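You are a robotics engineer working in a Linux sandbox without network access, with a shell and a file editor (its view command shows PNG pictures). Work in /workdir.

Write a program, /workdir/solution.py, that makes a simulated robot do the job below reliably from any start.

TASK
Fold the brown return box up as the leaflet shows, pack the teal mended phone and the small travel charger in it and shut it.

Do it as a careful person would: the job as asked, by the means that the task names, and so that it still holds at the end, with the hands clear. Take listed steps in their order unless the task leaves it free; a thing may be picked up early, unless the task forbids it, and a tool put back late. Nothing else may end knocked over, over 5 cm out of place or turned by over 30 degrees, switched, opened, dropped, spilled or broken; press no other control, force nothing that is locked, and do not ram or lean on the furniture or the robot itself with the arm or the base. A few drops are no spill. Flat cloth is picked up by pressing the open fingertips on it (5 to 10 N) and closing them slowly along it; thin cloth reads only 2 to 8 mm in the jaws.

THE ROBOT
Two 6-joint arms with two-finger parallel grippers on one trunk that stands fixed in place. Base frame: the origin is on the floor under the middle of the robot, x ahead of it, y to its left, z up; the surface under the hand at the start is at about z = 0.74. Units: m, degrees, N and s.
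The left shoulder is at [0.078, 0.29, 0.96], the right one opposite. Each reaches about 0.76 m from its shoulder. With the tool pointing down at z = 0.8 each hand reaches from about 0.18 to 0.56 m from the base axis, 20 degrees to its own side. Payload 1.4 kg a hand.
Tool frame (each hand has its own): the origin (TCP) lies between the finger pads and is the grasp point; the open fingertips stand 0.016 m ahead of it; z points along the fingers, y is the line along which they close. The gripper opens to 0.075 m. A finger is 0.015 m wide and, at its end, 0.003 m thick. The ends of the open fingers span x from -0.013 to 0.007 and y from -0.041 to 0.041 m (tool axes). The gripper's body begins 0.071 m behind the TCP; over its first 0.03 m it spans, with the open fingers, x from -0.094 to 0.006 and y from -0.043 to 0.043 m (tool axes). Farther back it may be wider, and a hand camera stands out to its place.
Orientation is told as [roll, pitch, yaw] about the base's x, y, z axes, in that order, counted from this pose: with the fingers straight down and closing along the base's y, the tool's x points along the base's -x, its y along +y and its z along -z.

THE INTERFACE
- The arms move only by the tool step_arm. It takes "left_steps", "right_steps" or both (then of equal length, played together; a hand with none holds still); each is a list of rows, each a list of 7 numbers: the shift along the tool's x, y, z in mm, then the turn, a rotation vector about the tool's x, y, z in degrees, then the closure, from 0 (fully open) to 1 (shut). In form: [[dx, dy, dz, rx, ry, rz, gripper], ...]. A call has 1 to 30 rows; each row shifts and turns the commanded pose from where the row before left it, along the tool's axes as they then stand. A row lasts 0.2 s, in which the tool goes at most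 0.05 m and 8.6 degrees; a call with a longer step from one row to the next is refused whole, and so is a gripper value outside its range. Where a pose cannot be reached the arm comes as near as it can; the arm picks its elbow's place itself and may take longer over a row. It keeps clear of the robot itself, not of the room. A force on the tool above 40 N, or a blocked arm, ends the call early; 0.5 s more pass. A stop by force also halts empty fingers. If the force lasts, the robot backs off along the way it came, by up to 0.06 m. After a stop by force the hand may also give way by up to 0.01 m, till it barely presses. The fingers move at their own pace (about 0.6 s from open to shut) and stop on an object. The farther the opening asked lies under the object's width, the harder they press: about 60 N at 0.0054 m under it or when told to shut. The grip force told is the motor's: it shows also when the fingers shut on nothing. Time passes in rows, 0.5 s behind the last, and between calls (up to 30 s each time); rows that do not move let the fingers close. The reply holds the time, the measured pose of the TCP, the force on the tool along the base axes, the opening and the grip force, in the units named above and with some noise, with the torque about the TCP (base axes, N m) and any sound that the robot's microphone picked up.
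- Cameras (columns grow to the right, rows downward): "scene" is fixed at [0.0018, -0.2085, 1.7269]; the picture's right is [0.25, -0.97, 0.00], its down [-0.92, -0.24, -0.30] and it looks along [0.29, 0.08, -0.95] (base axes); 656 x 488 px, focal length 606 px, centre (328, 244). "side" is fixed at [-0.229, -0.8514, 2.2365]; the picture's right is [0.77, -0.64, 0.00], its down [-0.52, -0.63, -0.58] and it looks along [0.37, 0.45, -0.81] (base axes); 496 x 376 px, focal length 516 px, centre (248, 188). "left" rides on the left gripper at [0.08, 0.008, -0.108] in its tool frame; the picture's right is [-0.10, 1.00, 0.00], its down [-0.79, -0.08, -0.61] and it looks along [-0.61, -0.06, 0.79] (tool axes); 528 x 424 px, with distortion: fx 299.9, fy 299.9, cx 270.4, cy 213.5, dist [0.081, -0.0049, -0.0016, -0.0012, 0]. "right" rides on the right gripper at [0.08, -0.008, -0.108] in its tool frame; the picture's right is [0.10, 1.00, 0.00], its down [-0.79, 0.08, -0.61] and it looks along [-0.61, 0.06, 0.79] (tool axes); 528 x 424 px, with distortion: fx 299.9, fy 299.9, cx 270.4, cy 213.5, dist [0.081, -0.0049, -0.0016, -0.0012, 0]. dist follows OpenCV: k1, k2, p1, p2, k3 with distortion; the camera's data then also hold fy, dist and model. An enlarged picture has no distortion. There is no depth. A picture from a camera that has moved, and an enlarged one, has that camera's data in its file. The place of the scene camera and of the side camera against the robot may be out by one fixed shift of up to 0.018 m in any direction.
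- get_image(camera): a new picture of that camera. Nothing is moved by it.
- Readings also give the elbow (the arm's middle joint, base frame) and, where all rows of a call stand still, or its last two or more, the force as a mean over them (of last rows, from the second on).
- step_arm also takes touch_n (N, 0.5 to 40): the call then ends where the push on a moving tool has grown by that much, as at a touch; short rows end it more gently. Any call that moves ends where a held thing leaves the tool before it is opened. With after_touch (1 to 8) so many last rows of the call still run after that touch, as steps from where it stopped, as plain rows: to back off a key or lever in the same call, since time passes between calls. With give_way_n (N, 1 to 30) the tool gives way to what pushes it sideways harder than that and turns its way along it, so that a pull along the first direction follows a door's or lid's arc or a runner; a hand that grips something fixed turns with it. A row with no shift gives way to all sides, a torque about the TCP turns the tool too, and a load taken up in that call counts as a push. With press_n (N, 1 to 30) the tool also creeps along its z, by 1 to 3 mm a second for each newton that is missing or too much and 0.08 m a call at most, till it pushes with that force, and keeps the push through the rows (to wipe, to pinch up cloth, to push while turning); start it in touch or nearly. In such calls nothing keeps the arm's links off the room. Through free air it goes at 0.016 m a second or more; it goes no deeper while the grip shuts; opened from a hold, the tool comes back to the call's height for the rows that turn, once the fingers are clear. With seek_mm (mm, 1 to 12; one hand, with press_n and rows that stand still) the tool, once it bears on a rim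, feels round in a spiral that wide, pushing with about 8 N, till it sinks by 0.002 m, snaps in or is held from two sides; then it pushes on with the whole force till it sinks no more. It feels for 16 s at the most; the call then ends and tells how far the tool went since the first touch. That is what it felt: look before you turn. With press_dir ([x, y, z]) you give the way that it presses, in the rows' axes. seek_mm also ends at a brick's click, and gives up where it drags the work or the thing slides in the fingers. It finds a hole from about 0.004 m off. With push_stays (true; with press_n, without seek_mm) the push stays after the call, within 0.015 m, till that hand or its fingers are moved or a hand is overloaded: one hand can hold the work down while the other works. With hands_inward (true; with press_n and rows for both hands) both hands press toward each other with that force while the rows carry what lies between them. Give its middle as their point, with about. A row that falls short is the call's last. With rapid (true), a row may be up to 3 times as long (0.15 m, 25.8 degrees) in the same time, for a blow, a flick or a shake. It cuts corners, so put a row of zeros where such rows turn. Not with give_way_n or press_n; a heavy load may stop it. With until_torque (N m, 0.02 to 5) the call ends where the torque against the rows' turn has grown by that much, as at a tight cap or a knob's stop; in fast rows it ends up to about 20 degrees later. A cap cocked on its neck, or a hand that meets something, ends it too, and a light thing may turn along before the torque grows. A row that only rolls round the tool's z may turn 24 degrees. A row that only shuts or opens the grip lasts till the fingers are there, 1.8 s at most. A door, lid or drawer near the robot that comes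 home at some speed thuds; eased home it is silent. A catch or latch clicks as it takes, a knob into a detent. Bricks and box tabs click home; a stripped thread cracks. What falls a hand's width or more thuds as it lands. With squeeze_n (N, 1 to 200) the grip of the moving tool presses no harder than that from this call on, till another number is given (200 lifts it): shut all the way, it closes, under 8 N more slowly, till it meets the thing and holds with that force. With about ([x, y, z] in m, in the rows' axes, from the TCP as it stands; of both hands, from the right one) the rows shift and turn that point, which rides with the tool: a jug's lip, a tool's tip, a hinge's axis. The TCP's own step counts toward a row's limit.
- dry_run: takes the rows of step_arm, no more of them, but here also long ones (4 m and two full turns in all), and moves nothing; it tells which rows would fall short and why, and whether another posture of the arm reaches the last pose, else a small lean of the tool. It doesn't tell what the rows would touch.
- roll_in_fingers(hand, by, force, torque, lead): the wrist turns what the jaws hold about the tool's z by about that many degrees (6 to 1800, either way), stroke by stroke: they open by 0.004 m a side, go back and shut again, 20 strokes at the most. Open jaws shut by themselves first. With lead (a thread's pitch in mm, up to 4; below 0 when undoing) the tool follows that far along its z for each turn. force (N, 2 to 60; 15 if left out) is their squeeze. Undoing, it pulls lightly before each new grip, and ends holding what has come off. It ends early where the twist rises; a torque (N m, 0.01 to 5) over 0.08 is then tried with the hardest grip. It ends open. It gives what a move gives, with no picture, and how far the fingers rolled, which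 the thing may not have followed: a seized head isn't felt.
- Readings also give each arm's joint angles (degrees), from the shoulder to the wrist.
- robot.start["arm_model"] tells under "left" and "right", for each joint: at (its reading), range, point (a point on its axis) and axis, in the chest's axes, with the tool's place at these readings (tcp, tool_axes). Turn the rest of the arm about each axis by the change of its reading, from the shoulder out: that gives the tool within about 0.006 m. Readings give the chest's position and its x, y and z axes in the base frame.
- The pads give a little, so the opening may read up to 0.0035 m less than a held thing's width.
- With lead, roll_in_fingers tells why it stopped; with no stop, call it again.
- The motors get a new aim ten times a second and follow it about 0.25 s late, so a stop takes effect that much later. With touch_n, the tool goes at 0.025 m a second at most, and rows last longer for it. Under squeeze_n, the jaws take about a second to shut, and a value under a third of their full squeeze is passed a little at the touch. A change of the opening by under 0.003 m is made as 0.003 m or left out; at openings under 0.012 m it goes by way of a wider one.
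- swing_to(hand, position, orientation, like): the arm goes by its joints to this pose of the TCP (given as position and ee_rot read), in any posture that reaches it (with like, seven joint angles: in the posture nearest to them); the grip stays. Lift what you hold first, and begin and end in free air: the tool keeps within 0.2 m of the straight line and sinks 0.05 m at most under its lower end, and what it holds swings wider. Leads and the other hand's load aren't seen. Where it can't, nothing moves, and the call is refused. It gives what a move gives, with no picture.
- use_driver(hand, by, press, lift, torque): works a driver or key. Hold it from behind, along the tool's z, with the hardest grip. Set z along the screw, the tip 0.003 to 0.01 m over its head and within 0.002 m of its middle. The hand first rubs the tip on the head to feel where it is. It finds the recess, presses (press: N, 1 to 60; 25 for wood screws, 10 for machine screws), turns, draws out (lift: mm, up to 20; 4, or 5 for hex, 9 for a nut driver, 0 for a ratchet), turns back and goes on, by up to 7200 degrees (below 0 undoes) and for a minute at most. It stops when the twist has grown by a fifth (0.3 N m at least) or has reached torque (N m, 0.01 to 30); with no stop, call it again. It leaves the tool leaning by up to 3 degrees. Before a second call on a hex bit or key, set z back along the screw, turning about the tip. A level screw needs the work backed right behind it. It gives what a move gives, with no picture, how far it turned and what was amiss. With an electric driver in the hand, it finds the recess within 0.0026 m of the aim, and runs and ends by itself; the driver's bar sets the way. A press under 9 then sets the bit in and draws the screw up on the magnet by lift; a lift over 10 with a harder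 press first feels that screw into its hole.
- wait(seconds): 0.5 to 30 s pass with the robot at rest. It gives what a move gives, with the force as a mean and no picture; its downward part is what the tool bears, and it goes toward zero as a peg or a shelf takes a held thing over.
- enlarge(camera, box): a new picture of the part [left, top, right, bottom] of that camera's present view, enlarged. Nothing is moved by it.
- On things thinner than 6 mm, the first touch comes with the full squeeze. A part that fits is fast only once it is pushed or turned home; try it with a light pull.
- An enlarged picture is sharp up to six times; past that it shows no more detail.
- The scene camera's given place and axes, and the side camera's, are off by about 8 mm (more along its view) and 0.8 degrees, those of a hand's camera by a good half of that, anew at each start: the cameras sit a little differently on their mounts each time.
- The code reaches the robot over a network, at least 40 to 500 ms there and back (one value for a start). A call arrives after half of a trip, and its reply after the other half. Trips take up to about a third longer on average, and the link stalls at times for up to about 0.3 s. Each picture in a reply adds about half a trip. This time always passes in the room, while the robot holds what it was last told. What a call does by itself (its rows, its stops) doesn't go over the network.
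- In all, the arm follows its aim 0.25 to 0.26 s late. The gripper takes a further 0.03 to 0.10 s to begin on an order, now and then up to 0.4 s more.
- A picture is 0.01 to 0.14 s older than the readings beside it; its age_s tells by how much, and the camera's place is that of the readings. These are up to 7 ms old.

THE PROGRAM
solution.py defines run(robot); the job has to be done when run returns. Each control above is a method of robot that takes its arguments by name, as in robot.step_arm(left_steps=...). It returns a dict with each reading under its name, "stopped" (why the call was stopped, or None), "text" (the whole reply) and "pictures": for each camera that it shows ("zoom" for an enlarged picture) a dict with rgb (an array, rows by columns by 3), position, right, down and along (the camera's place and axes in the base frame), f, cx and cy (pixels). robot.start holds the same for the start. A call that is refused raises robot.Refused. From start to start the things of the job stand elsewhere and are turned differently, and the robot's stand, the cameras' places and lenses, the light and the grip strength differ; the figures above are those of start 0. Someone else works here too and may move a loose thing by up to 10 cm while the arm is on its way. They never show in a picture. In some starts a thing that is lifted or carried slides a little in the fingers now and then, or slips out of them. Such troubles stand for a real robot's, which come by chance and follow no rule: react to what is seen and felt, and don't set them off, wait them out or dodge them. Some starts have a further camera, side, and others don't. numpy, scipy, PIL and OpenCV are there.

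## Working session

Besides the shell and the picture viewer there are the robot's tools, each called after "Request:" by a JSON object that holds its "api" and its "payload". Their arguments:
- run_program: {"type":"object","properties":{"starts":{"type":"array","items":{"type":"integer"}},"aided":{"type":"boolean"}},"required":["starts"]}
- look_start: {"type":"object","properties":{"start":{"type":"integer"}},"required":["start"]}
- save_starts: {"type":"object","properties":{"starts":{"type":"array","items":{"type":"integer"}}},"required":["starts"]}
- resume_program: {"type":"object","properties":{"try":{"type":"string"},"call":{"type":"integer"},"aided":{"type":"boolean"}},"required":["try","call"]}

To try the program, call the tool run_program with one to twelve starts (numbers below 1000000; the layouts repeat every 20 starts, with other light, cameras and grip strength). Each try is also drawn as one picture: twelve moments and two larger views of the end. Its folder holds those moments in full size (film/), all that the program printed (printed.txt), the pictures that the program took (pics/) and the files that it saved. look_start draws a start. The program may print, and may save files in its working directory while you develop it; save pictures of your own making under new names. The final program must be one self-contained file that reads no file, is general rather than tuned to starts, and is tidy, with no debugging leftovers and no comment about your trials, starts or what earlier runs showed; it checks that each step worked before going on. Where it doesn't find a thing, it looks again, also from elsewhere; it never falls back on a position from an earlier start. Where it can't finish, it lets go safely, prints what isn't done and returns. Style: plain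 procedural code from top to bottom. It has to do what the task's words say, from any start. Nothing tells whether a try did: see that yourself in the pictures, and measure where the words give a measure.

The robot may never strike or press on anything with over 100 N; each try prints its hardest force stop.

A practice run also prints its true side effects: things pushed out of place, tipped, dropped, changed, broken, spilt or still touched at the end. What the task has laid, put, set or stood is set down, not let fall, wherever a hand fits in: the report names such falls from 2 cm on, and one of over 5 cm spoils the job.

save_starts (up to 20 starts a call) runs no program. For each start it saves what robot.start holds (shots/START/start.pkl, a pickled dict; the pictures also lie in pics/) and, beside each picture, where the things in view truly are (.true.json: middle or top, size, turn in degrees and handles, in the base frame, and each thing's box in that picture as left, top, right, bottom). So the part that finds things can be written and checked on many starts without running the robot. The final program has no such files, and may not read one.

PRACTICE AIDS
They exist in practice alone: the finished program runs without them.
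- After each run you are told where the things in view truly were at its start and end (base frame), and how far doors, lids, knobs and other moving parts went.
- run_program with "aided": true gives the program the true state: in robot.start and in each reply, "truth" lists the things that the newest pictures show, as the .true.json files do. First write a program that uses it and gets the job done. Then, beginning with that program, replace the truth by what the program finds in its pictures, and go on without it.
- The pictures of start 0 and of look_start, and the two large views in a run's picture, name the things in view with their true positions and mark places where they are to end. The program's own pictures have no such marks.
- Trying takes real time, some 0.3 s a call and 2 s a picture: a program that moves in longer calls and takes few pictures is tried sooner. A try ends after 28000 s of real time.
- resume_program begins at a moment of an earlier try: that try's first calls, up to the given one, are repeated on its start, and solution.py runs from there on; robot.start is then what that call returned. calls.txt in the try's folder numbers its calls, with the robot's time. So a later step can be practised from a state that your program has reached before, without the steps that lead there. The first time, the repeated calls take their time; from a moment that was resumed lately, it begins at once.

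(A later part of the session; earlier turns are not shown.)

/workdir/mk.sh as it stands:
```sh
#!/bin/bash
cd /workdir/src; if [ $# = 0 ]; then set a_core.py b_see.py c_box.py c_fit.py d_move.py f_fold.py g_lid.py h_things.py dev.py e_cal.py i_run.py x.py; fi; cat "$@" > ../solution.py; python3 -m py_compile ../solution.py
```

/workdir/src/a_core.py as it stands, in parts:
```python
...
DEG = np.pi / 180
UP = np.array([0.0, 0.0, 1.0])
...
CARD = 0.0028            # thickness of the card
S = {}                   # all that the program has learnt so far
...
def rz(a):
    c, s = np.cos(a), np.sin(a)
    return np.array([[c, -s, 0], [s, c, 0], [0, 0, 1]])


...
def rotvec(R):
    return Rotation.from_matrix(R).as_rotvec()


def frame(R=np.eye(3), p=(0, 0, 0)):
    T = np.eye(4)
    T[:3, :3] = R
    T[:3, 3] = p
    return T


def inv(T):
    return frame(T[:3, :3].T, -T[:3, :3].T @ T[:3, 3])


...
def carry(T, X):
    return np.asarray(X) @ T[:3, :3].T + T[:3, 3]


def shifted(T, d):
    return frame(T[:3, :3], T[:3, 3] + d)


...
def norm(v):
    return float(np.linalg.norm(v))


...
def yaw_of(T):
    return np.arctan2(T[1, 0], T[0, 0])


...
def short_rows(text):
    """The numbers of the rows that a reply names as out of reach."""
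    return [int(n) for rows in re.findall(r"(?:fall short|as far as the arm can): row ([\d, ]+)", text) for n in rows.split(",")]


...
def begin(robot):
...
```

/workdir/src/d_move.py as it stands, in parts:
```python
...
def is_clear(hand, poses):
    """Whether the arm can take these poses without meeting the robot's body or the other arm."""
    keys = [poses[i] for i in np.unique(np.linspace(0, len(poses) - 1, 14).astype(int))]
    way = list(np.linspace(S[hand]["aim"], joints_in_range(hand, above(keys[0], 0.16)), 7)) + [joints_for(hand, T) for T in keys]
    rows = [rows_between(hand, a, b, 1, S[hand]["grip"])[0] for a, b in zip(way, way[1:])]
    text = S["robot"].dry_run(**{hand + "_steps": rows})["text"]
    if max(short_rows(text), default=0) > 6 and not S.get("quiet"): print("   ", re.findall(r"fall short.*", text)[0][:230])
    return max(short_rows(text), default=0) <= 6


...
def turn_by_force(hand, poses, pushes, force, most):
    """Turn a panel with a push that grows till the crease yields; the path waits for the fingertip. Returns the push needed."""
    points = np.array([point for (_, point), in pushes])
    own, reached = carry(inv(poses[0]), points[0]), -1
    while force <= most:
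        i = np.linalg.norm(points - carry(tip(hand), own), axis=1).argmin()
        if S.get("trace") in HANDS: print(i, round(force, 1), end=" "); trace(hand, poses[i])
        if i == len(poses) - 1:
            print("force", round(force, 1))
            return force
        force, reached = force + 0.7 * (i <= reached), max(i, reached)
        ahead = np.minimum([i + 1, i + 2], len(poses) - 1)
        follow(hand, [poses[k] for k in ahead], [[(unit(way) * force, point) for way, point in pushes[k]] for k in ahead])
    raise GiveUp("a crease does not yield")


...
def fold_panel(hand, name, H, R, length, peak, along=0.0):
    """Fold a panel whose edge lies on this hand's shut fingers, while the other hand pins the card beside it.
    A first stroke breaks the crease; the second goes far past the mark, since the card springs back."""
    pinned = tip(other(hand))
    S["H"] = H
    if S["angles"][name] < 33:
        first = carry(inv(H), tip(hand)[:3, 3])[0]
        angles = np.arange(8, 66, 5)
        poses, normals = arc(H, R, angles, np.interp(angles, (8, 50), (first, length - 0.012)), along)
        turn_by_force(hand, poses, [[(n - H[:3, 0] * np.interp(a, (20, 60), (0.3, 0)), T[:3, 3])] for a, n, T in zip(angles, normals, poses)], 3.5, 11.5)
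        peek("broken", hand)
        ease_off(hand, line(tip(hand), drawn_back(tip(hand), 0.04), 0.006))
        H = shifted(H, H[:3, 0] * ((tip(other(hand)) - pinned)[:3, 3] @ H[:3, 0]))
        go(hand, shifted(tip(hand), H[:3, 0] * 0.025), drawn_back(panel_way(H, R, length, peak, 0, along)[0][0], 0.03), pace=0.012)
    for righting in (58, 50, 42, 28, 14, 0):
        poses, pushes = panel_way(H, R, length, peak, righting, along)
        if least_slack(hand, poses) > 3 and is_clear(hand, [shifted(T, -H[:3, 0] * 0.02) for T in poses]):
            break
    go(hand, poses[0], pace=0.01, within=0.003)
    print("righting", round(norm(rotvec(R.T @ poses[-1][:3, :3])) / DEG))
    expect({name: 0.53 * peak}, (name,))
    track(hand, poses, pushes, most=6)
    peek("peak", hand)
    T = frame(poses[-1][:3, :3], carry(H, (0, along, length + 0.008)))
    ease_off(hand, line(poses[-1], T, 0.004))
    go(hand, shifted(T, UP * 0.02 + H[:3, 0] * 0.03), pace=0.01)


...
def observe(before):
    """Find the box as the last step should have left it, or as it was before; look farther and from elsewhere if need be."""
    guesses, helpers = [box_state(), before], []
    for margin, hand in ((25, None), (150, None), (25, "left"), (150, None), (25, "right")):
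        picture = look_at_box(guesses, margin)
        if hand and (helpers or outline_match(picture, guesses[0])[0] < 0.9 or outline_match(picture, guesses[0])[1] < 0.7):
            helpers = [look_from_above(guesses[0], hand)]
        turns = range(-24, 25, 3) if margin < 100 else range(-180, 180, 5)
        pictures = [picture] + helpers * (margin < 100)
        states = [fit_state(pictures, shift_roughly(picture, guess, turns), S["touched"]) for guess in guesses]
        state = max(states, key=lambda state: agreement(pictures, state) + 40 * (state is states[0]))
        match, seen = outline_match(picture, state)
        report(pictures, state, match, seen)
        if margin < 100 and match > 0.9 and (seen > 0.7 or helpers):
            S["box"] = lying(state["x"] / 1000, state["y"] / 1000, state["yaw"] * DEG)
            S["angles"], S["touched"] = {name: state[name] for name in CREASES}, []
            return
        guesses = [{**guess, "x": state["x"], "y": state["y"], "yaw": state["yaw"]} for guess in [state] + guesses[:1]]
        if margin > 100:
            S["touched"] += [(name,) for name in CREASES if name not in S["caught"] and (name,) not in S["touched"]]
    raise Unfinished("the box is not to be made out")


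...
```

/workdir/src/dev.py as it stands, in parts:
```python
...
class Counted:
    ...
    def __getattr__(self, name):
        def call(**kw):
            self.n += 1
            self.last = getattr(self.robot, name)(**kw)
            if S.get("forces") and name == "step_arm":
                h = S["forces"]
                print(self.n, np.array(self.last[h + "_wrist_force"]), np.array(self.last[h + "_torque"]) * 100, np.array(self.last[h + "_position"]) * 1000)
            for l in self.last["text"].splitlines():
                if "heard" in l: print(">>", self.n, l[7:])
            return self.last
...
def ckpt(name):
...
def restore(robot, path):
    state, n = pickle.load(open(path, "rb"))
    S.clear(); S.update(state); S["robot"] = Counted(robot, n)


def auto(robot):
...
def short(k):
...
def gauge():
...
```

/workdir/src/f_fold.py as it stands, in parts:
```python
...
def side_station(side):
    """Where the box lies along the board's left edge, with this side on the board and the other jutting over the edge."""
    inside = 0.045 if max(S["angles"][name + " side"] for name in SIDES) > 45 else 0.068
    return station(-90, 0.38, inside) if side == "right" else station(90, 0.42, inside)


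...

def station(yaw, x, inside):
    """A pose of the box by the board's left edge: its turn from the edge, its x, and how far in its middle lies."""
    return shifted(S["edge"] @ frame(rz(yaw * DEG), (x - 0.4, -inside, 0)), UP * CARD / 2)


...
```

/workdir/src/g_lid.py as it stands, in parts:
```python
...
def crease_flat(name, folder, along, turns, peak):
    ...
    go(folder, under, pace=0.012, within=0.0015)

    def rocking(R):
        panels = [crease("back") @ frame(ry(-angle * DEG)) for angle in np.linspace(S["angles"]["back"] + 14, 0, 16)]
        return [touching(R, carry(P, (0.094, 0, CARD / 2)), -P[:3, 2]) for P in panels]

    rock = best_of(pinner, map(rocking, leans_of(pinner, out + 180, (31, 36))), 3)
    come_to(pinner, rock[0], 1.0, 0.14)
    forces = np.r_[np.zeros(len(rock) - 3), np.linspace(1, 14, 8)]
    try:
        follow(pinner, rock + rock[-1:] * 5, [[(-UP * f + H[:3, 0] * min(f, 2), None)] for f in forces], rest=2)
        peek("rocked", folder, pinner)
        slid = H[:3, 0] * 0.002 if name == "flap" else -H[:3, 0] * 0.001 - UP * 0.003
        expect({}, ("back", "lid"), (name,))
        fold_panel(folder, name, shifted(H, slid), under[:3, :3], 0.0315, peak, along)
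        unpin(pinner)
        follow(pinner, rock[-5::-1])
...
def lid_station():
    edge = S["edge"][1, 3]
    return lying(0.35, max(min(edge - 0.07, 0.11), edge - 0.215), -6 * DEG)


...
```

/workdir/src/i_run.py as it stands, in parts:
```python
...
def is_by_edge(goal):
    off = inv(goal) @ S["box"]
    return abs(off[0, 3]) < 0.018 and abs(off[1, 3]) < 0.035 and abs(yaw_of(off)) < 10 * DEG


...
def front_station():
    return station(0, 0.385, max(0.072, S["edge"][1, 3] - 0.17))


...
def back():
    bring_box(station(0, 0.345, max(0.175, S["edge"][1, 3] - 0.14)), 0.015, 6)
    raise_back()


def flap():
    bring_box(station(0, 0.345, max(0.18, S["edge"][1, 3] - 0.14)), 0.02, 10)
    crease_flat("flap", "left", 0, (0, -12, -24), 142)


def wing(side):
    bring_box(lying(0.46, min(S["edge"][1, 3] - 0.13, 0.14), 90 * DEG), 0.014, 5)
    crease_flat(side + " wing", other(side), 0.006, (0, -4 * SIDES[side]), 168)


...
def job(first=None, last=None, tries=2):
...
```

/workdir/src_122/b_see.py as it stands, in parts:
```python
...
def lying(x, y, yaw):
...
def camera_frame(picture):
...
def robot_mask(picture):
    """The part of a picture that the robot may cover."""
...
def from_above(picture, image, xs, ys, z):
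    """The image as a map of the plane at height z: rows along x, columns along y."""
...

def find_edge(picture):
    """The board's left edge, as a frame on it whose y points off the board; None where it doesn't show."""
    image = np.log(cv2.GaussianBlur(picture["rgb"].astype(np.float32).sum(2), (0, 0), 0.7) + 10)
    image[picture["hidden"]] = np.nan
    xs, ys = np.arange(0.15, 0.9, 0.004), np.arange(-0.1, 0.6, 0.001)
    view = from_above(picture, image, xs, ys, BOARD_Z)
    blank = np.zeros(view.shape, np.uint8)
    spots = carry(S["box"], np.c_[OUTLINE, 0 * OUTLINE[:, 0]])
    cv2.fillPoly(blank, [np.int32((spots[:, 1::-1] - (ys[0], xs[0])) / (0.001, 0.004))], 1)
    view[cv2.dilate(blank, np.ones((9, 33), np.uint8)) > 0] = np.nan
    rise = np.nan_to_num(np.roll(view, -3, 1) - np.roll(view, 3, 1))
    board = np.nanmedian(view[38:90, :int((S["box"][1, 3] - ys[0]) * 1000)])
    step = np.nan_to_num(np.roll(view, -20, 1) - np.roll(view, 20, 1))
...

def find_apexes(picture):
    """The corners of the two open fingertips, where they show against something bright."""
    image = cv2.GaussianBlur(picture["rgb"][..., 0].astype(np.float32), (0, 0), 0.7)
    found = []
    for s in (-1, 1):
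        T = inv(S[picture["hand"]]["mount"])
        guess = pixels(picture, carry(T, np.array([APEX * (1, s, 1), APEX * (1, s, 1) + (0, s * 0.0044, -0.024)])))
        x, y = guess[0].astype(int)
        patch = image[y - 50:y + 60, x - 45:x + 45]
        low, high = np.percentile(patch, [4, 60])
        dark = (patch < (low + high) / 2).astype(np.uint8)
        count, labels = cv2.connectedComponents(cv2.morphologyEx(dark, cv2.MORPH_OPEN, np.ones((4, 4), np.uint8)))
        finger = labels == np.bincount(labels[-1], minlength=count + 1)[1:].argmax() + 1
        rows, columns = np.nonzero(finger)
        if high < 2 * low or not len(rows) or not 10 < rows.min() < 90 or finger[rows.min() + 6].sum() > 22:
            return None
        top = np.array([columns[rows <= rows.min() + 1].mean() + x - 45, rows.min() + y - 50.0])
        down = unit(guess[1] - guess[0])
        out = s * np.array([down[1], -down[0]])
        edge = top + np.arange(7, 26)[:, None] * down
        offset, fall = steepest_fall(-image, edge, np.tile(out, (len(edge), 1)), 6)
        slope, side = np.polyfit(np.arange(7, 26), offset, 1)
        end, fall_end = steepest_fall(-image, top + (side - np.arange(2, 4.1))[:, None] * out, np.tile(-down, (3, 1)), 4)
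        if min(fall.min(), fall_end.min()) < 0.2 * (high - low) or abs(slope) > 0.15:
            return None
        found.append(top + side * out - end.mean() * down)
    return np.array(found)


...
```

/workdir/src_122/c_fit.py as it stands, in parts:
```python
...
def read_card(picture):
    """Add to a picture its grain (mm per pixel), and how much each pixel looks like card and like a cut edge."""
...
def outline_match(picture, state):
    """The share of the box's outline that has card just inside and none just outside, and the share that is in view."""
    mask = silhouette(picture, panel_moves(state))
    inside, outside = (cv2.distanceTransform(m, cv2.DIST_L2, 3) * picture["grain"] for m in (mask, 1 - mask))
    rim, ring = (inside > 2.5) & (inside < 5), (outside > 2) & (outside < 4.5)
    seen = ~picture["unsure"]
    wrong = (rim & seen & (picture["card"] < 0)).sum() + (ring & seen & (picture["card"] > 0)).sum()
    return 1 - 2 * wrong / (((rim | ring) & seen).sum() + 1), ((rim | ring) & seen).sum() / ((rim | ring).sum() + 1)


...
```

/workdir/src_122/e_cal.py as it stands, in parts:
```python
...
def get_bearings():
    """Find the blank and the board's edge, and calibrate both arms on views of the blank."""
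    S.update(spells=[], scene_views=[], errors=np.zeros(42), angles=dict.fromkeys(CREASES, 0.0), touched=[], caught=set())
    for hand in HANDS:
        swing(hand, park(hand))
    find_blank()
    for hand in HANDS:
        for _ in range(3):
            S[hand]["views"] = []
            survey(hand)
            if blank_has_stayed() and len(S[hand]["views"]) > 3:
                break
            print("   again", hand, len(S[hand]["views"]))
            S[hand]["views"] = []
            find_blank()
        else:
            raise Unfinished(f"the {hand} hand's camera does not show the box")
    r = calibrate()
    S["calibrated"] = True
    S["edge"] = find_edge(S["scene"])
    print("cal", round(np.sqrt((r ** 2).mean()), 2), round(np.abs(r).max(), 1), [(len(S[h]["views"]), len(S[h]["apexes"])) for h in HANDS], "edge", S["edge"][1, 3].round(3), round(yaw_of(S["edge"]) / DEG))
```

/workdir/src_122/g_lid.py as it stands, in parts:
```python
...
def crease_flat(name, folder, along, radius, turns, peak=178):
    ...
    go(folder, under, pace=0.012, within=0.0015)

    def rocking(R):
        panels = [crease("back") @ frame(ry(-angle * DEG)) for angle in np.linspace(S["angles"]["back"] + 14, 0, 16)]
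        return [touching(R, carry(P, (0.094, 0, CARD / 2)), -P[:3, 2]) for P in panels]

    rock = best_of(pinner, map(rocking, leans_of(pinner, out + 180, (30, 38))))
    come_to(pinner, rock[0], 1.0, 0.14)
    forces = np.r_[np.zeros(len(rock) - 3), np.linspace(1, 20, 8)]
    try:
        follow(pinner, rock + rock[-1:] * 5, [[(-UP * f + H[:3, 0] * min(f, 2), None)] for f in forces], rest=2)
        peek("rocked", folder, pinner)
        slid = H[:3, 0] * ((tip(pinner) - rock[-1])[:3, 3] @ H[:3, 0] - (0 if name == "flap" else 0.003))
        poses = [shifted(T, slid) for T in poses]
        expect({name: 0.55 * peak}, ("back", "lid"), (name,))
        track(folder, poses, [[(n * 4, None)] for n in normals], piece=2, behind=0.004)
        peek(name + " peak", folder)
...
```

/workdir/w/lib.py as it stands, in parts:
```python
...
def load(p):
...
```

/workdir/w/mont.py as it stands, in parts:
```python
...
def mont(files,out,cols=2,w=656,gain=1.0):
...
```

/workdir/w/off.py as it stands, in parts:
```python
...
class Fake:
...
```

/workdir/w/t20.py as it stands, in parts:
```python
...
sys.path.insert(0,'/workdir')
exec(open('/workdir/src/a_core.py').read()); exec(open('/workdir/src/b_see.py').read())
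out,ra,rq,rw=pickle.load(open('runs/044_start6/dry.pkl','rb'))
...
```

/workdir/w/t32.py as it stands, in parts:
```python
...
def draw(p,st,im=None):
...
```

View /workdir/w/m.png

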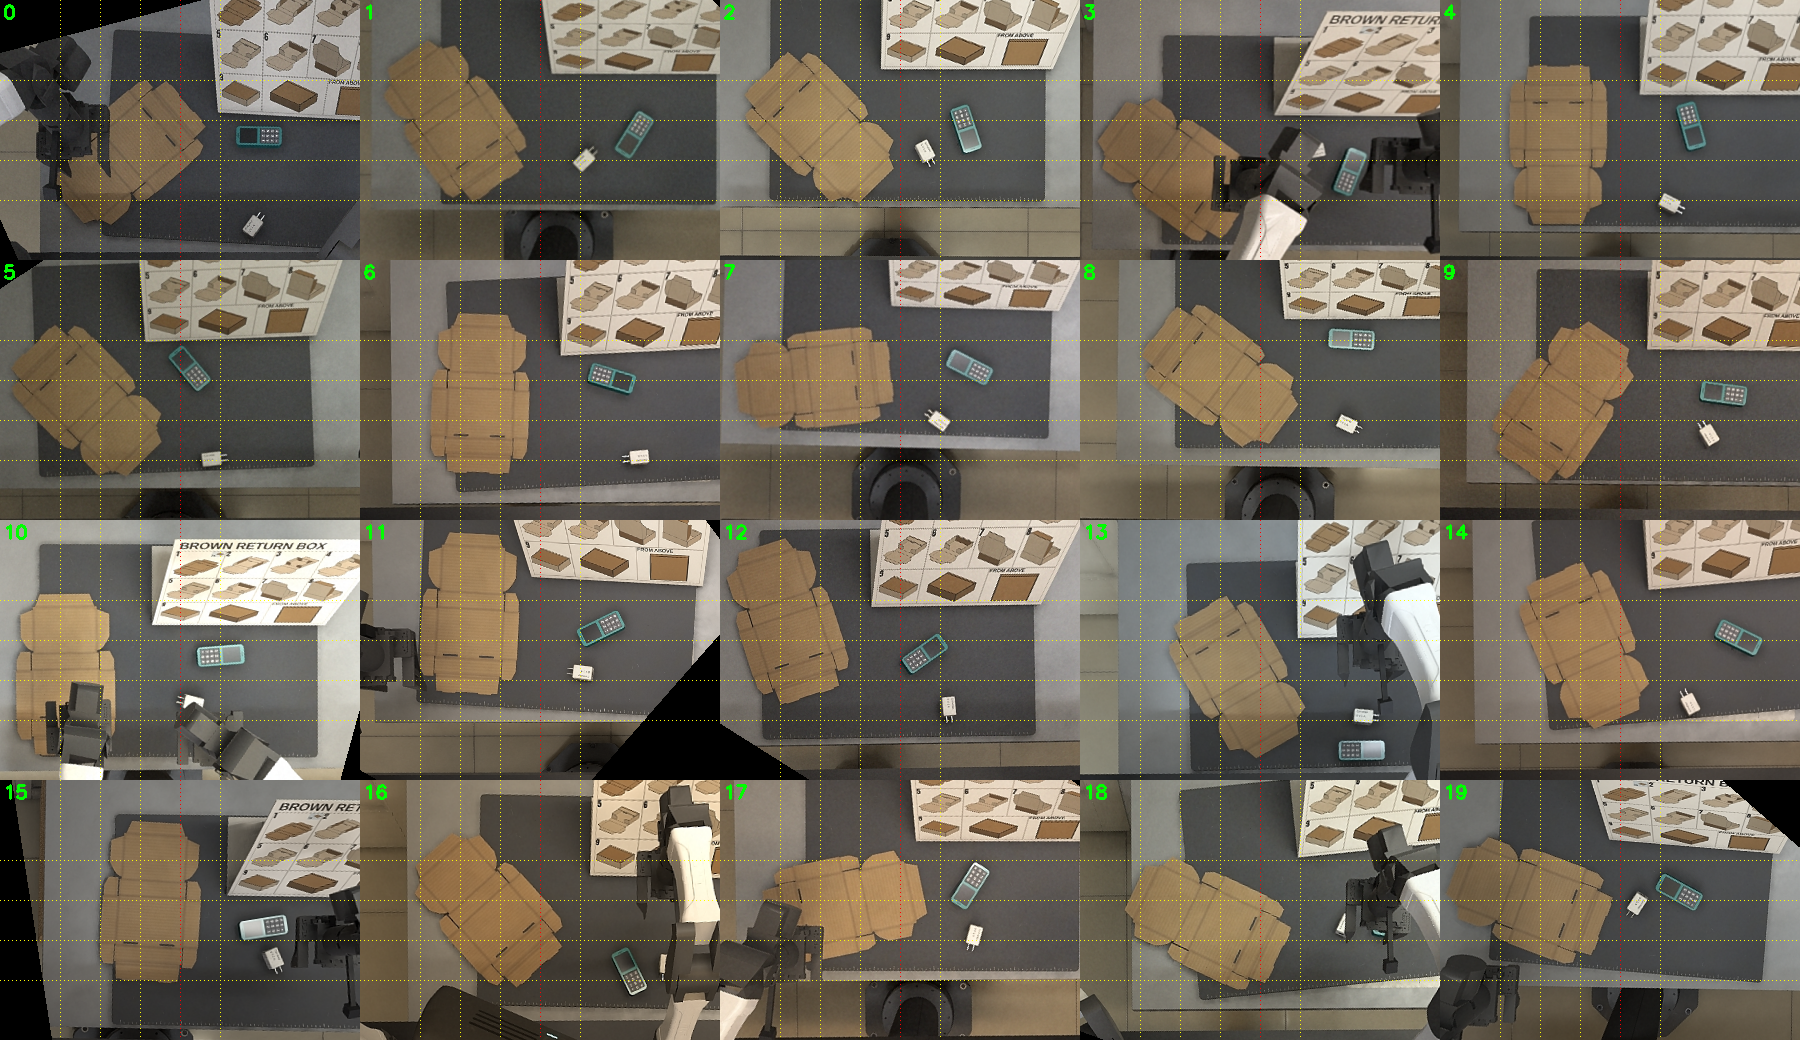

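```bash
cd /workdir && cp -r src src_139 && python3 - <<'E'
p='/workdir/src/b_see.py'
s=open(p).read()
s=s.replace('''def find_edge(picture):
    """The board's left edge, as a frame on it whose y points off the board; None where it doesn't show."""
    image = np.log(cv2.GaussianBlur(picture["rgb"].astype(np.float32).sum(2), (0, 0), 0.7) + 10)
    image[picture["hidden"]] = np.nan
''','''def brightness(picture):
    image = np.log(cv2.GaussianBlur(picture["rgb"].astype(np.float32).sum(2), (0, 0), 0.7) + 10)
    return np.where(picture["hidden"], np.float32("nan"), image)


def find_edge(picture):
    """The board's left edge, as a frame on it at x = 0.4 whose y points off the board; None where it doesn't show."""
    image = brightness(picture)
''')
s=s.replace('''def find_apexes(picture):''','''def find_near_edge(picture, edge):
    """The x at which the board begins, measured along its left edge; where the robot hides that, the last x that it hides."""
    along, across = np.arange(-0.25, 0.12, 0.001), np.arange(-0.6, -0.02, 0.004)
    view = from_above({**picture, "pose": inv(edge) @ picture["pose"]}, brightness(picture), along, across, 0)
    dark = np.maximum(np.roll(view, -10, 0), np.roll(view, -28, 0)) < np.nanpercentile(view[240:], 35) + 0.25
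    rise = np.clip(np.nan_to_num(np.roll(view, 4, 0) - np.roll(view, -4, 0)), 0, 0.4)
    score = (rise * dark).sum(1)[5:-30]
    S["dbg"] = score.max()
    return 0.4 + along[5 + score.argmax()] if score.max() > 10 else 0.25


def find_apexes(picture):''')
open(p,'w').write(s)
E
cat > w/t51.py <<'E'
exec(open('/workdir/w/off.py').read())
for n in range(20):
    th={}
    for f in __import__('glob').glob(f'/workdir/shots/{n}/pics/*.true.json'):
        for t in json.load(open(f))['things']: th[t['name']]=t
    begin(Fake(n)); p=dict(Fake(n).start['pictures']['scene']); p['pose']=camera_frame(p); p['hidden']=robot_mask(p)
    b=th['brown return box']; S['box']=lying(*b['centre'][:2],b['yaw']*DEG); E=find_edge(p)
    print(n, round(E[1,3]*1000), round(find_near_edge(p,E)*1000), round(S['dbg']), end=' | ')
E
cat w/off.py | head -20; python3 w/t51.py
```

```text
import json,pickle,sys,numpy as np,cv2
for f in ("a_core","b_see","c_box","c_fit","d_move","f_fold","g_lid","h_things","e_cal"): exec(open(f'/workdir/src/{f}.py').read())
np.set_printoptions(suppress=True, precision=1, linewidth=200)
def pic(path):
    p=json.load(open(path+'.json')); p['rgb']=cv2.imread(path+'.png')[...,::-1].copy(); return p
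class Fake:
    def __init__(s,n): s.start=pickle.load(open(f'/workdir/shots/{n%20}/start.pkl','rb'))
def handpic(path,hand):
    p=pic(path); T=camera_frame(p)@inv(S[hand]['mount'])@inv(TIP)
    S[hand]['q']=S[hand]['aim']=inverse(hand,T)
    p.update(hand=hand,q=S[hand]['q'],side=0*S[hand]['q'],width=.0749); p['pose']=hand_camera(hand,p['q'],p['side']); p['hidden']=robot_mask(p); return p
def parkall():
    for h in HANDS: S[h]['q']=S[h]['aim']=joints_for(h,park(h))
def scenepic(path):
    p=pic(path); p['pose']=camera_frame(p)@nudge(S.get('scene_fix',np.zeros(6))); p['hidden']=robot_mask(p); return p
def outline_on(p,T,im=None,c=(0,255,0)):
    im=p['rgb'][...,::-1].copy() if im is None else im
    cv2.polylines(im,[np.int32(project(p,carry(T,np.c_[OUTLINE,0*OUTLINE[:,0]]))*8)],True,c,1,cv2.LINE_AA,3); return im
0 184 207 43 | 1 246 287 49 | 2 325 296 45 | 3 244 188 16 | 4 229 235 47 | 5 356 255 42 | 6 217 215 58 | 7 300 372 37 | 8 211 327 45 | 9 211 249 49 | 10 352 485 11 | 11 306 337 47 | 12 345 248 58 | 13 177 169 36 | 14 186 269 44 | 15 167 186 33 | 16 155 235 35 | 17 234 320 50 | 18 165 245 35 | 19 323 347 38 | 
```

```bash
cd /workdir && python3 - <<'E'
def sub(p,*pairs):
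    p='/workdir/src/'+p; s=open(p).read()
    for a,b in pairs:
        assert s.count(a)==1,(p,a,s.count(a))
        s=s.replace(a,b)
    open(p,'w').write(s)
sub('b_see.py',('''    S["dbg"] = score.max()
    return 0.4 + along[5 + score.argmax()] if score.max() > 10 else 0.25''','''    return 0.4 + along[5 + score.argmax()] if score.max() > 13 else 0.25'''),
('np.arange(-0.25, 0.12, 0.001), np.arange(-0.6','np.arange(-0.25, 0.08, 0.001), np.arange(-0.6'),
('''along its left edge; where the robot hides that, the last x that it hides."""''','''along its left edge. An edge that the robot hides is too near to matter."""'''))
sub('e_cal.py',('''    S["edge"] = find_edge(S["scene"])
''','''    S["edge"] = find_edge(S["scene"])
    S["near"] = find_near_edge(S["scene"], S["edge"])
'''),('round(yaw_of(S["edge"]) / DEG))','round(yaw_of(S["edge"]) / DEG), S["near"].__round__(3))'))
sub('f_fold.py',('station(-90, 0.38, inside) if side == "right" else station(90, 0.42, inside)','station(-90, 0.38, 0.06, inside) if side == "right" else station(90, 0.42, 0.1, inside)'),
('''def station(yaw, x, inside):
    """A pose of the box by the board's left edge: its turn from the edge, its x, and how far in its middle lies."""
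    return shifted(S["edge"] @ frame(rz(yaw * DEG), (x - 0.4, -inside, 0)), UP * CARD / 2)''',
'''def station(yaw, x, beyond, inside):
    """A pose of the box on the board: its turn, the x that suits the arms best, the least that its middle must lie
    beyond the board's near edge, and how far it lies inside the left edge."""
    return shifted(S["edge"] @ frame(rz(yaw * DEG), (max(x, S["near"] + beyond) - 0.4, -inside, 0)), UP * CARD / 2)'''))
sub('g_lid.py',('''    edge = S["edge"][1, 3]
    return lying(0.35, max(min(edge - 0.07, 0.11), edge - 0.215), -6 * DEG)''','''    return station(-6 - yaw_of(S["edge"]) / DEG, 0.35, 0.05, np.clip(S["edge"][1, 3] - 0.11, 0.07, 0.215))'''),
('np.linspace(1, 14, 8)]','np.linspace(1, 20, 8)]'),
('carry(P, (0.094, 0, CARD / 2))','carry(P, (0.102 if name == "flap" else 0.114, 0, CARD / 2))'))
sub('i_run.py',('station(0, 0.385, max','station(0, 0.385, 0.05, max'),('station(0, 0.345, max(0.175','station(0, 0.345, 0.045, max(0.175'),('station(0, 0.345, max(0.18,','station(0, 0.345, 0.045, max(0.18,'),
('lying(0.46, min(S["edge"][1, 3] - 0.13, 0.14), 90 * DEG)','station(90 - yaw_of(S["edge"]) / DEG, 0.48, 0.195, np.clip(S["edge"][1, 3] - 0.14, 0.13, 0.17))'),
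('abs(off[1, 3]) < 0.035 and','abs(off[1, 3]) < 0.03 and'))
sub('dev.py',('''S["robot"] = Counted(robot, n)
''','''S["robot"] = Counted(robot, n)
    if "near" not in S: S["near"] = find_near_edge(S["scene"], S["edge"])
'''))
E
cat > w/sub.py <<'E'
def sub(p,*pairs):
    p='/workdir/src/'+p; s=open(p).read()
    for a,b in pairs:
        assert s.count(a)==1,(p,a,s.count(a))
        s=s.replace(a,b)
    open(p,'w').write(s)
E
cat > src/x.py <<'E'


def run(robot):
    at = auto(robot)
    S["peeks"] = ["blocked", "peak", "rocked", "broken", "held", "down"]
    S["mute"] = ["ear", "inner", "top", "front", "side"]
    S["trace"] = None
    job("right wing", "lid", 2)
E
./mk.sh
```

```text
(no output)
```

Request:
{"api": "resume_program", "payload": {"try": "136_start8", "call": 631, "aided": true}}

```text
start 8: the program ran to its end; ended at 1496 s after 264 calls; force stops 0; side effects: none; picture: runs/140_start8/film.png
truly, at the start (base frame, m): brown return box middle [0.536, 0.14, 0.747], turned 144.0 degrees; teal mended phone middle [0.603, -0.223, 0.754], turned 87.0 degrees; brown return box inside top [0.535, 0.139, 0.749], turned 144.0 degrees; small travel charger middle [0.392, -0.221, 0.757], turned -114.0 degrees; brown return box right front ear middle [0.502, 0.266, 0.747], turned to -0.0 degrees (shut 90.0, open 0.0); brown return box right side middle [0.454, 0.2, 0.747], turned to 0.0 degrees (shut 90.0, open 0.0); brown return box right back ear middle [0.407, 0.134, 0.747], turned to 0.0 degrees (shut 90.0, open 0.0); brown return box wall top middle [0.597, 0.224, 0.747], turned to -0.0 degrees (shut 90.0, open 0.0); brown return box front wall middle [0.583, 0.206, 0.747], turned to -0.0 degrees (shut 90.0, open 0.0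); brown return box inner wall middle [0.61, 0.243, 0.747], turned to -0.0 degrees (shut 90.0, open 0.0); brown return box right lid wing middle [0.368, 0.064, 0.747], turned to 0.0 degrees (shut 90.0, open 0.0)
truly, at the end (base frame, m): brown return box middle [0.373, 0.119, 0.747], turned -6.0 degrees; teal mended phone middle [0.372, 0.146, 0.757], turned -5.0 degrees; brown return box inside top [0.373, 0.121, 0.749], turned -6.0 degrees; small travel charger middle [0.364, 0.095, 0.76], turned 174.0 degrees; brown return box left back ear middle [0.32, 0.183, 0.767], turned to 89.4 degrees (shut 90.0, open 0.0); brown return box back wall middle [0.379, 0.181, 0.767], turned to 86.6 degrees (shut 90.0, open 0.0); brown return box left lid wing middle [0.296, 0.131, 0.774], turned to 87.1 degrees (shut 90.0, open 0.0); brown return box left side middle [0.292, 0.127, 0.767], turned to 89.7 degrees (shut 90.0, open 0.0); brown return box lid middle [0.374, 0.126, 0.788], turned to 91.8 degrees (shut 90.0, open 0.0); brown return box right back ear middle [0.438, 0.171, 0.767], turned to 89.2 degrees (shut 90.0, open 0.0)
truly, parts that move: brown return box right front ear turns from 90 (shut) to 0 (open) degrees: -0 at the start, -0 to -0 on the way, -0 at the end; brown return box right side turns from 90 (shut) to 0 (open) degrees: 0 at the start, 0 to 89.7 on the way, 89.7 at the end; brown return box right back ear turns from 90 (shut) to 0 (open) degrees: 0 at the start, 0 to 95.3 on the way, 89.2 at the end; brown return box wall top turns from 90 (shut) to 0 (open) degrees: -0 at the start, -0 to 79.5 on the way, 78.8 at the end; brown return box front wall turns from 90 (shut) to 0 (open) degrees: -0 at the start, -0 to 89.5 on the way, 89.4 at the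 end; brown return box inner wall turns from 90 (shut) to 0 (open) degrees: -0 at the start, -0 to 101.2 on the way, 100 at the end; brown return box right lid wing turns from 90 (shut) to 0 (open) degrees: 0 at the start, 0 to 167.9 on the way, 95.1 at the end; brown return box lid flap turns from 90 (shut) to 0 (open) degrees: 77.9 at the start, 77.8 to 105.9 on the way, 87.1 at the end
649 move t 522,85,90 flap 64(78!)
rocked l[ 91 166  -1] w0 F[ 1  1 -1] r[ -2 177  -4] w0 F[ 0 -4 24] box-3+16-2t44 | bk 37, Lwing 86, lid 7, flap 78, Rwing 45 
force 10.5
broken l[ 87 167  13] w0 F[ 0  5 -6] box-3+16-2t44 | bk 37, Lwing 86, lid 7, flap 78, Rwing 73 
righting 58
peak l[ 58 166   4] w0 F[-1  3  3] box-3+16-2t44 | bk 37, Lwing 86, lid 7, flap 78, Rwing 168 
724 right  526,81,88 flap 64(78!) Rwing 96(96)
742 move t 376,112,-6 flap 68(78!)
phone 0.06 [-52.4  11.7   0. ] -0.36
down r[ 144 -310    1] w46 F[0 0 6] box+1-0+0t0 | Lwing 86, lid 8, flap 78, Rwing 96 
held r[ -1 -98  54] w45 F[-1  0 -2] box+1-0+0t0 | bk 38, Lwing 86, lid 8, flap 78, Rwing 96 
down r[-3 20  7] w45 F[-1 -1  7] box+1-0+0t0 | bk 38, Lwing 86, lid 8, flap 78, Rwing 96 
801 phone 375,112,-5 flap 68(78!)
charger 0.03 [-5.3 -2.8  0. ] 0.27
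held r[  0 -90  63] w31 F[0 0 0] box+1-0+0t0 | bk 38, Lwing 86, lid 8, flap 78, Rwing 96 
down r[  0 -25  15] w31 F[2 2 7] box+1-0+0t0 | bk 38, Lwing 86, lid 8, Rwing 96 
840 charge 376,112,-5 flap 68(78!)
881 lid m89/100 375,118,-6 bk 88(87) lid 92(92) flap 86
882 lid 374,118,-6 bk 88(87) lid 92(92) flap 86
888 lid m89/100 375,119,-6 ERR [0.1 2.1 0.3] bk 90(87) lid 94(92)
889 lid 375,119,-6 ERR [-0.4  1.9 -0.1] bk 89(87) lid 93(92)
895 lid m90/100 375,118,-6 bk 88(87) lid 94(92)
```

```bash
cd /workdir && cat w/t32.py; ls runs/140_start8/p_08[89]*png
```

```text
exec(open('/workdir/w/off.py').read())
sys.path.insert(0,'/workdir/w'); from mont import mont
import time
def short(k):
    return {"front wall": "front", "wall top": "top", "inner wall": "inner", "back wall": "back", "lid flap": "flap"}.get(k, k.replace("lid wing", "wing"))
def draw(p,st,im=None):
    im=p['rgb'][...,::-1].copy() if im is None else im
    m=panel_moves(st); k=2
    im=cv2.resize(im,None,fx=k,fy=k,interpolation=cv2.INTER_CUBIC)
    cs,_=cv2.findContours(silhouette(p,m),cv2.RETR_EXTERNAL,cv2.CHAIN_APPROX_NONE)
    cv2.polylines(im,[c*k for c in cs],True,(0,255,0),1)
    for s_,f in zip(*ribbons(p,m)):
        if f>0: cv2.circle(im,tuple(np.int32(s_*k+k/2)),1,(0,0,255),-1)
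    c=project(p,slab_corners(m)).reshape(-1,2)*k; a=np.maximum(c.min(0)-25,0).astype(int); b=(c.max(0)+25).astype(int)
    return im[a[1]:b[1],a[0]:b[0]]
if __name__=='__main__':
  ims=[]
  for f in sys.argv[1:]:
    p,t,s=pickle.load(open(f'/workdir/runs/{f}.pkl','rb')); S.update(s)
    t0=time.time(); read_card(p); st=box_state(); true=dict(st)
    st=shift_roughly(p,{**st,'x':st['x']+12,'y':st['y']-9,'yaw':st['yaw']+5},range(-15,16,3))
    groups=[(n,) for n in CREASES if true[n]>20 and n not in('front','top','inner')]
    st=fit_state([p],st,groups)
    print(f,f'{time.time()-t0:.1f}s',np.array(outline_match(p,st))*100,np.array([st[k]-true[k] for k in ('x','y','yaw')]),{k.replace('left ','L').replace('right ','R'):(round(st[k]),round(true[k])) for k in CREASES if abs(st[k]-true[k])>3 and k in map(short,t)})
    ims+=[draw(p,st),draw(p,st,np.repeat(np.uint8(np.clip(p['flutes'],0,1)*200+(p['card']>0)*50)[...,None],3,2))]
  mont(ims,'/workdir/w/m.png',4,380,1.0)
runs/140_start8/p_0881_0_lid.png
runs/140_start8/p_0882_0_lid.png
runs/140_start8/p_0888_0_lid.png
runs/140_start8/p_0888_1_lid.png
runs/140_start8/p_0889_0_lid.png
runs/140_start8/p_0895_0_lid.png
runs/140_start8/p_0895_1_lid.png
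```

View /workdir/runs/140_start8/film.png

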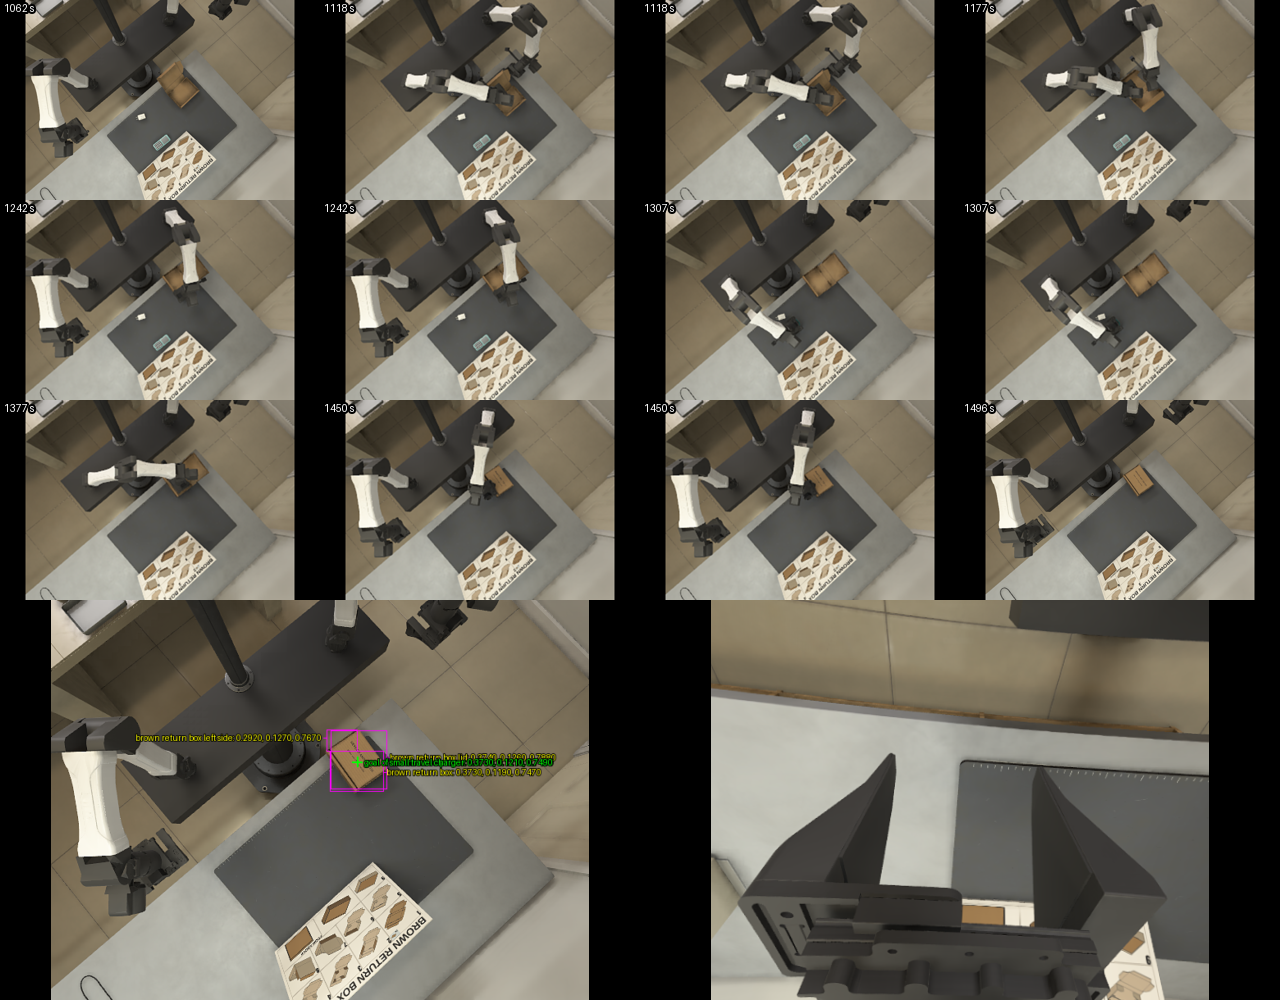

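```bash
cd /workdir && cat > w/t52.py <<'E'
exec(open('/workdir/w/t32.py').read().split("if __name__")[0])
ims=[]
for f in sys.argv[1:]:
    p,t,s=pickle.load(open(f'/workdir/runs/{f}.pkl','rb')); S.update(s); read_card(p); st=s['state']
    print(f,np.array(outline_match(p,st)))
    ims+=[draw(p,st),draw(p,st,np.repeat(np.uint8(np.clip(p['flutes'],0,1)*100+(p['card']+1)*70)[...,None],3,2))]
mont(ims,'/workdir/w/m.png',4,450,1.0)
E
python3 w/t52.py 140_start8/p_0881_0_lid 140_start8/p_0888_1_lid 140_start8/p_0840_0_charger 140_start8/p_0724_0_right_wing
```

```text
140_start8/p_0881_0_lid [0.9 1. ]
140_start8/p_0888_1_lid [1.  0.9]
140_start8/p_0840_0_charger [1. 1.]
140_start8/p_0724_0_right_wing [1. 1.]
```

View /workdir/w/m.png

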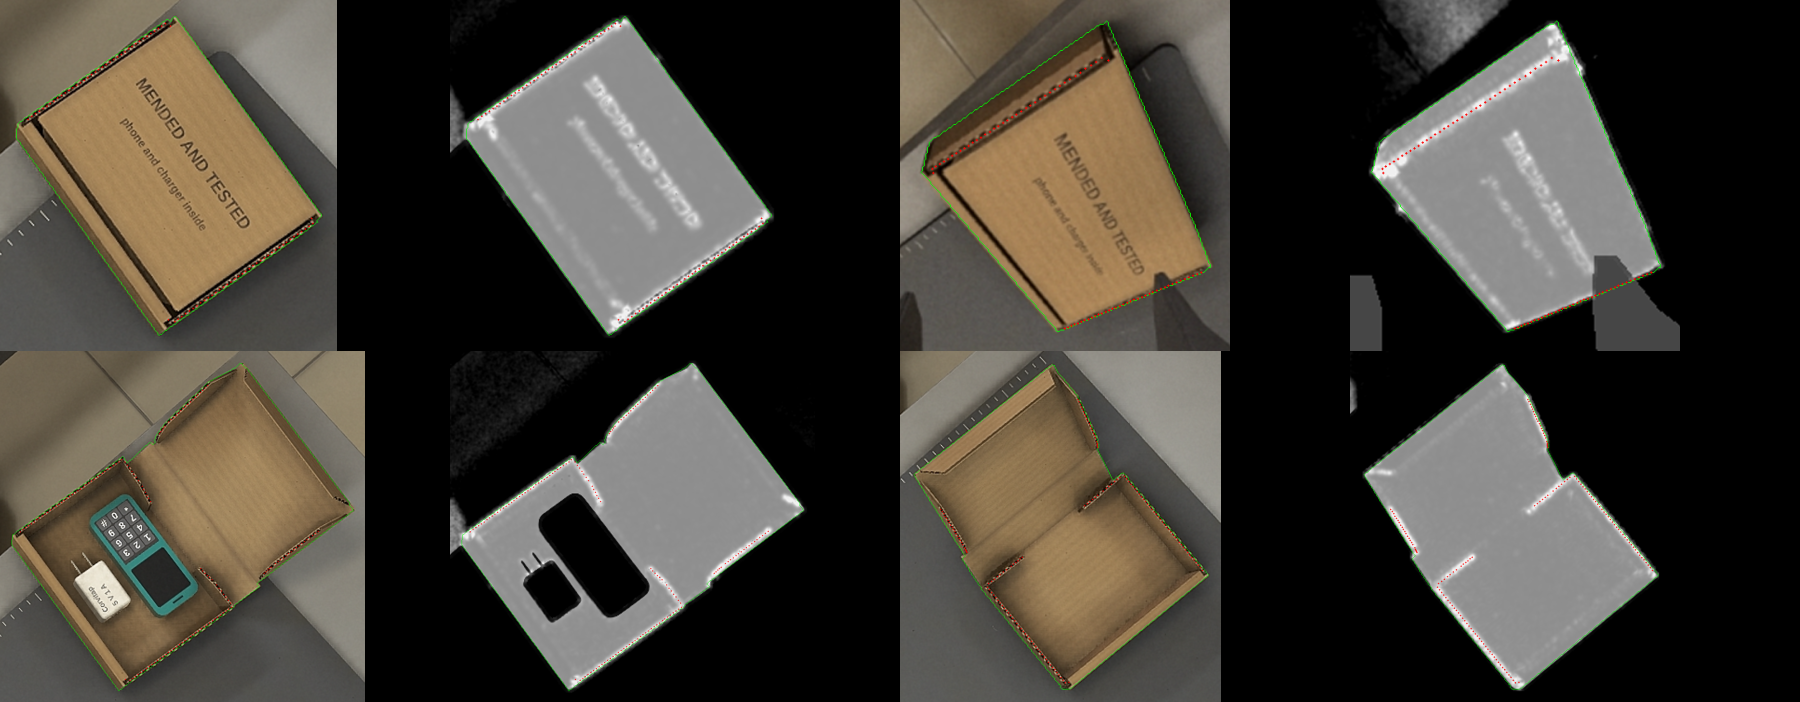

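```bash
cd /workdir && python3 - <<'E'
import sys; sys.path.insert(0,'w')
from sub import sub
sub('c_fit.py',('(inside > 2.5) & (inside < 5), (outside > 2) & (outside < 4.5)','(inside > 3) & (inside < 5.5), (outside > 3) & (outside < 5.5)'))
sub('d_move.py',('match > 0.9 and (seen','match > 0.87 and (seen'),('''    print("righting", round(norm(rotvec(R.T @ poses[-1][:3, :3])) / DEG))
''','''    print("r", righting, end=" ")
'''),('print("force", round(force, 1))','print("f", round(force, 1), end=" ")'),('''    if max(short_rows(text), default=0) > 6 and not S.get("quiet"): print("   ", re.findall(r"fall short.*", text)[0][:230])
''','''    if max(short_rows(text), default=0) > 6 and not S.get("quiet"): print("[" + re.findall(r"fall short.*?: (.*?);", text)[0][-14:] + "]", end=" ")
'''))
sub('i_run.py',('tries=2','tries=3'))
sub('dev.py',('if "heard" in l: print(">>", self.n, l[7:])','if "heard" in l: print(">>", self.n, l[7:30], end=" ")'))
E
cat > src/full.py <<'E'


def run(robot):
    begin(Counted(robot))
    get_bearings()
    gauge()
    ckpt("cal")
    S["peeks"] = ["blocked"]
    S["mute"] = ["back ear", "inner"]
    job()
E
cp src/full.py src/x.py; ./mk.sh
```

```text
(no output)
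```

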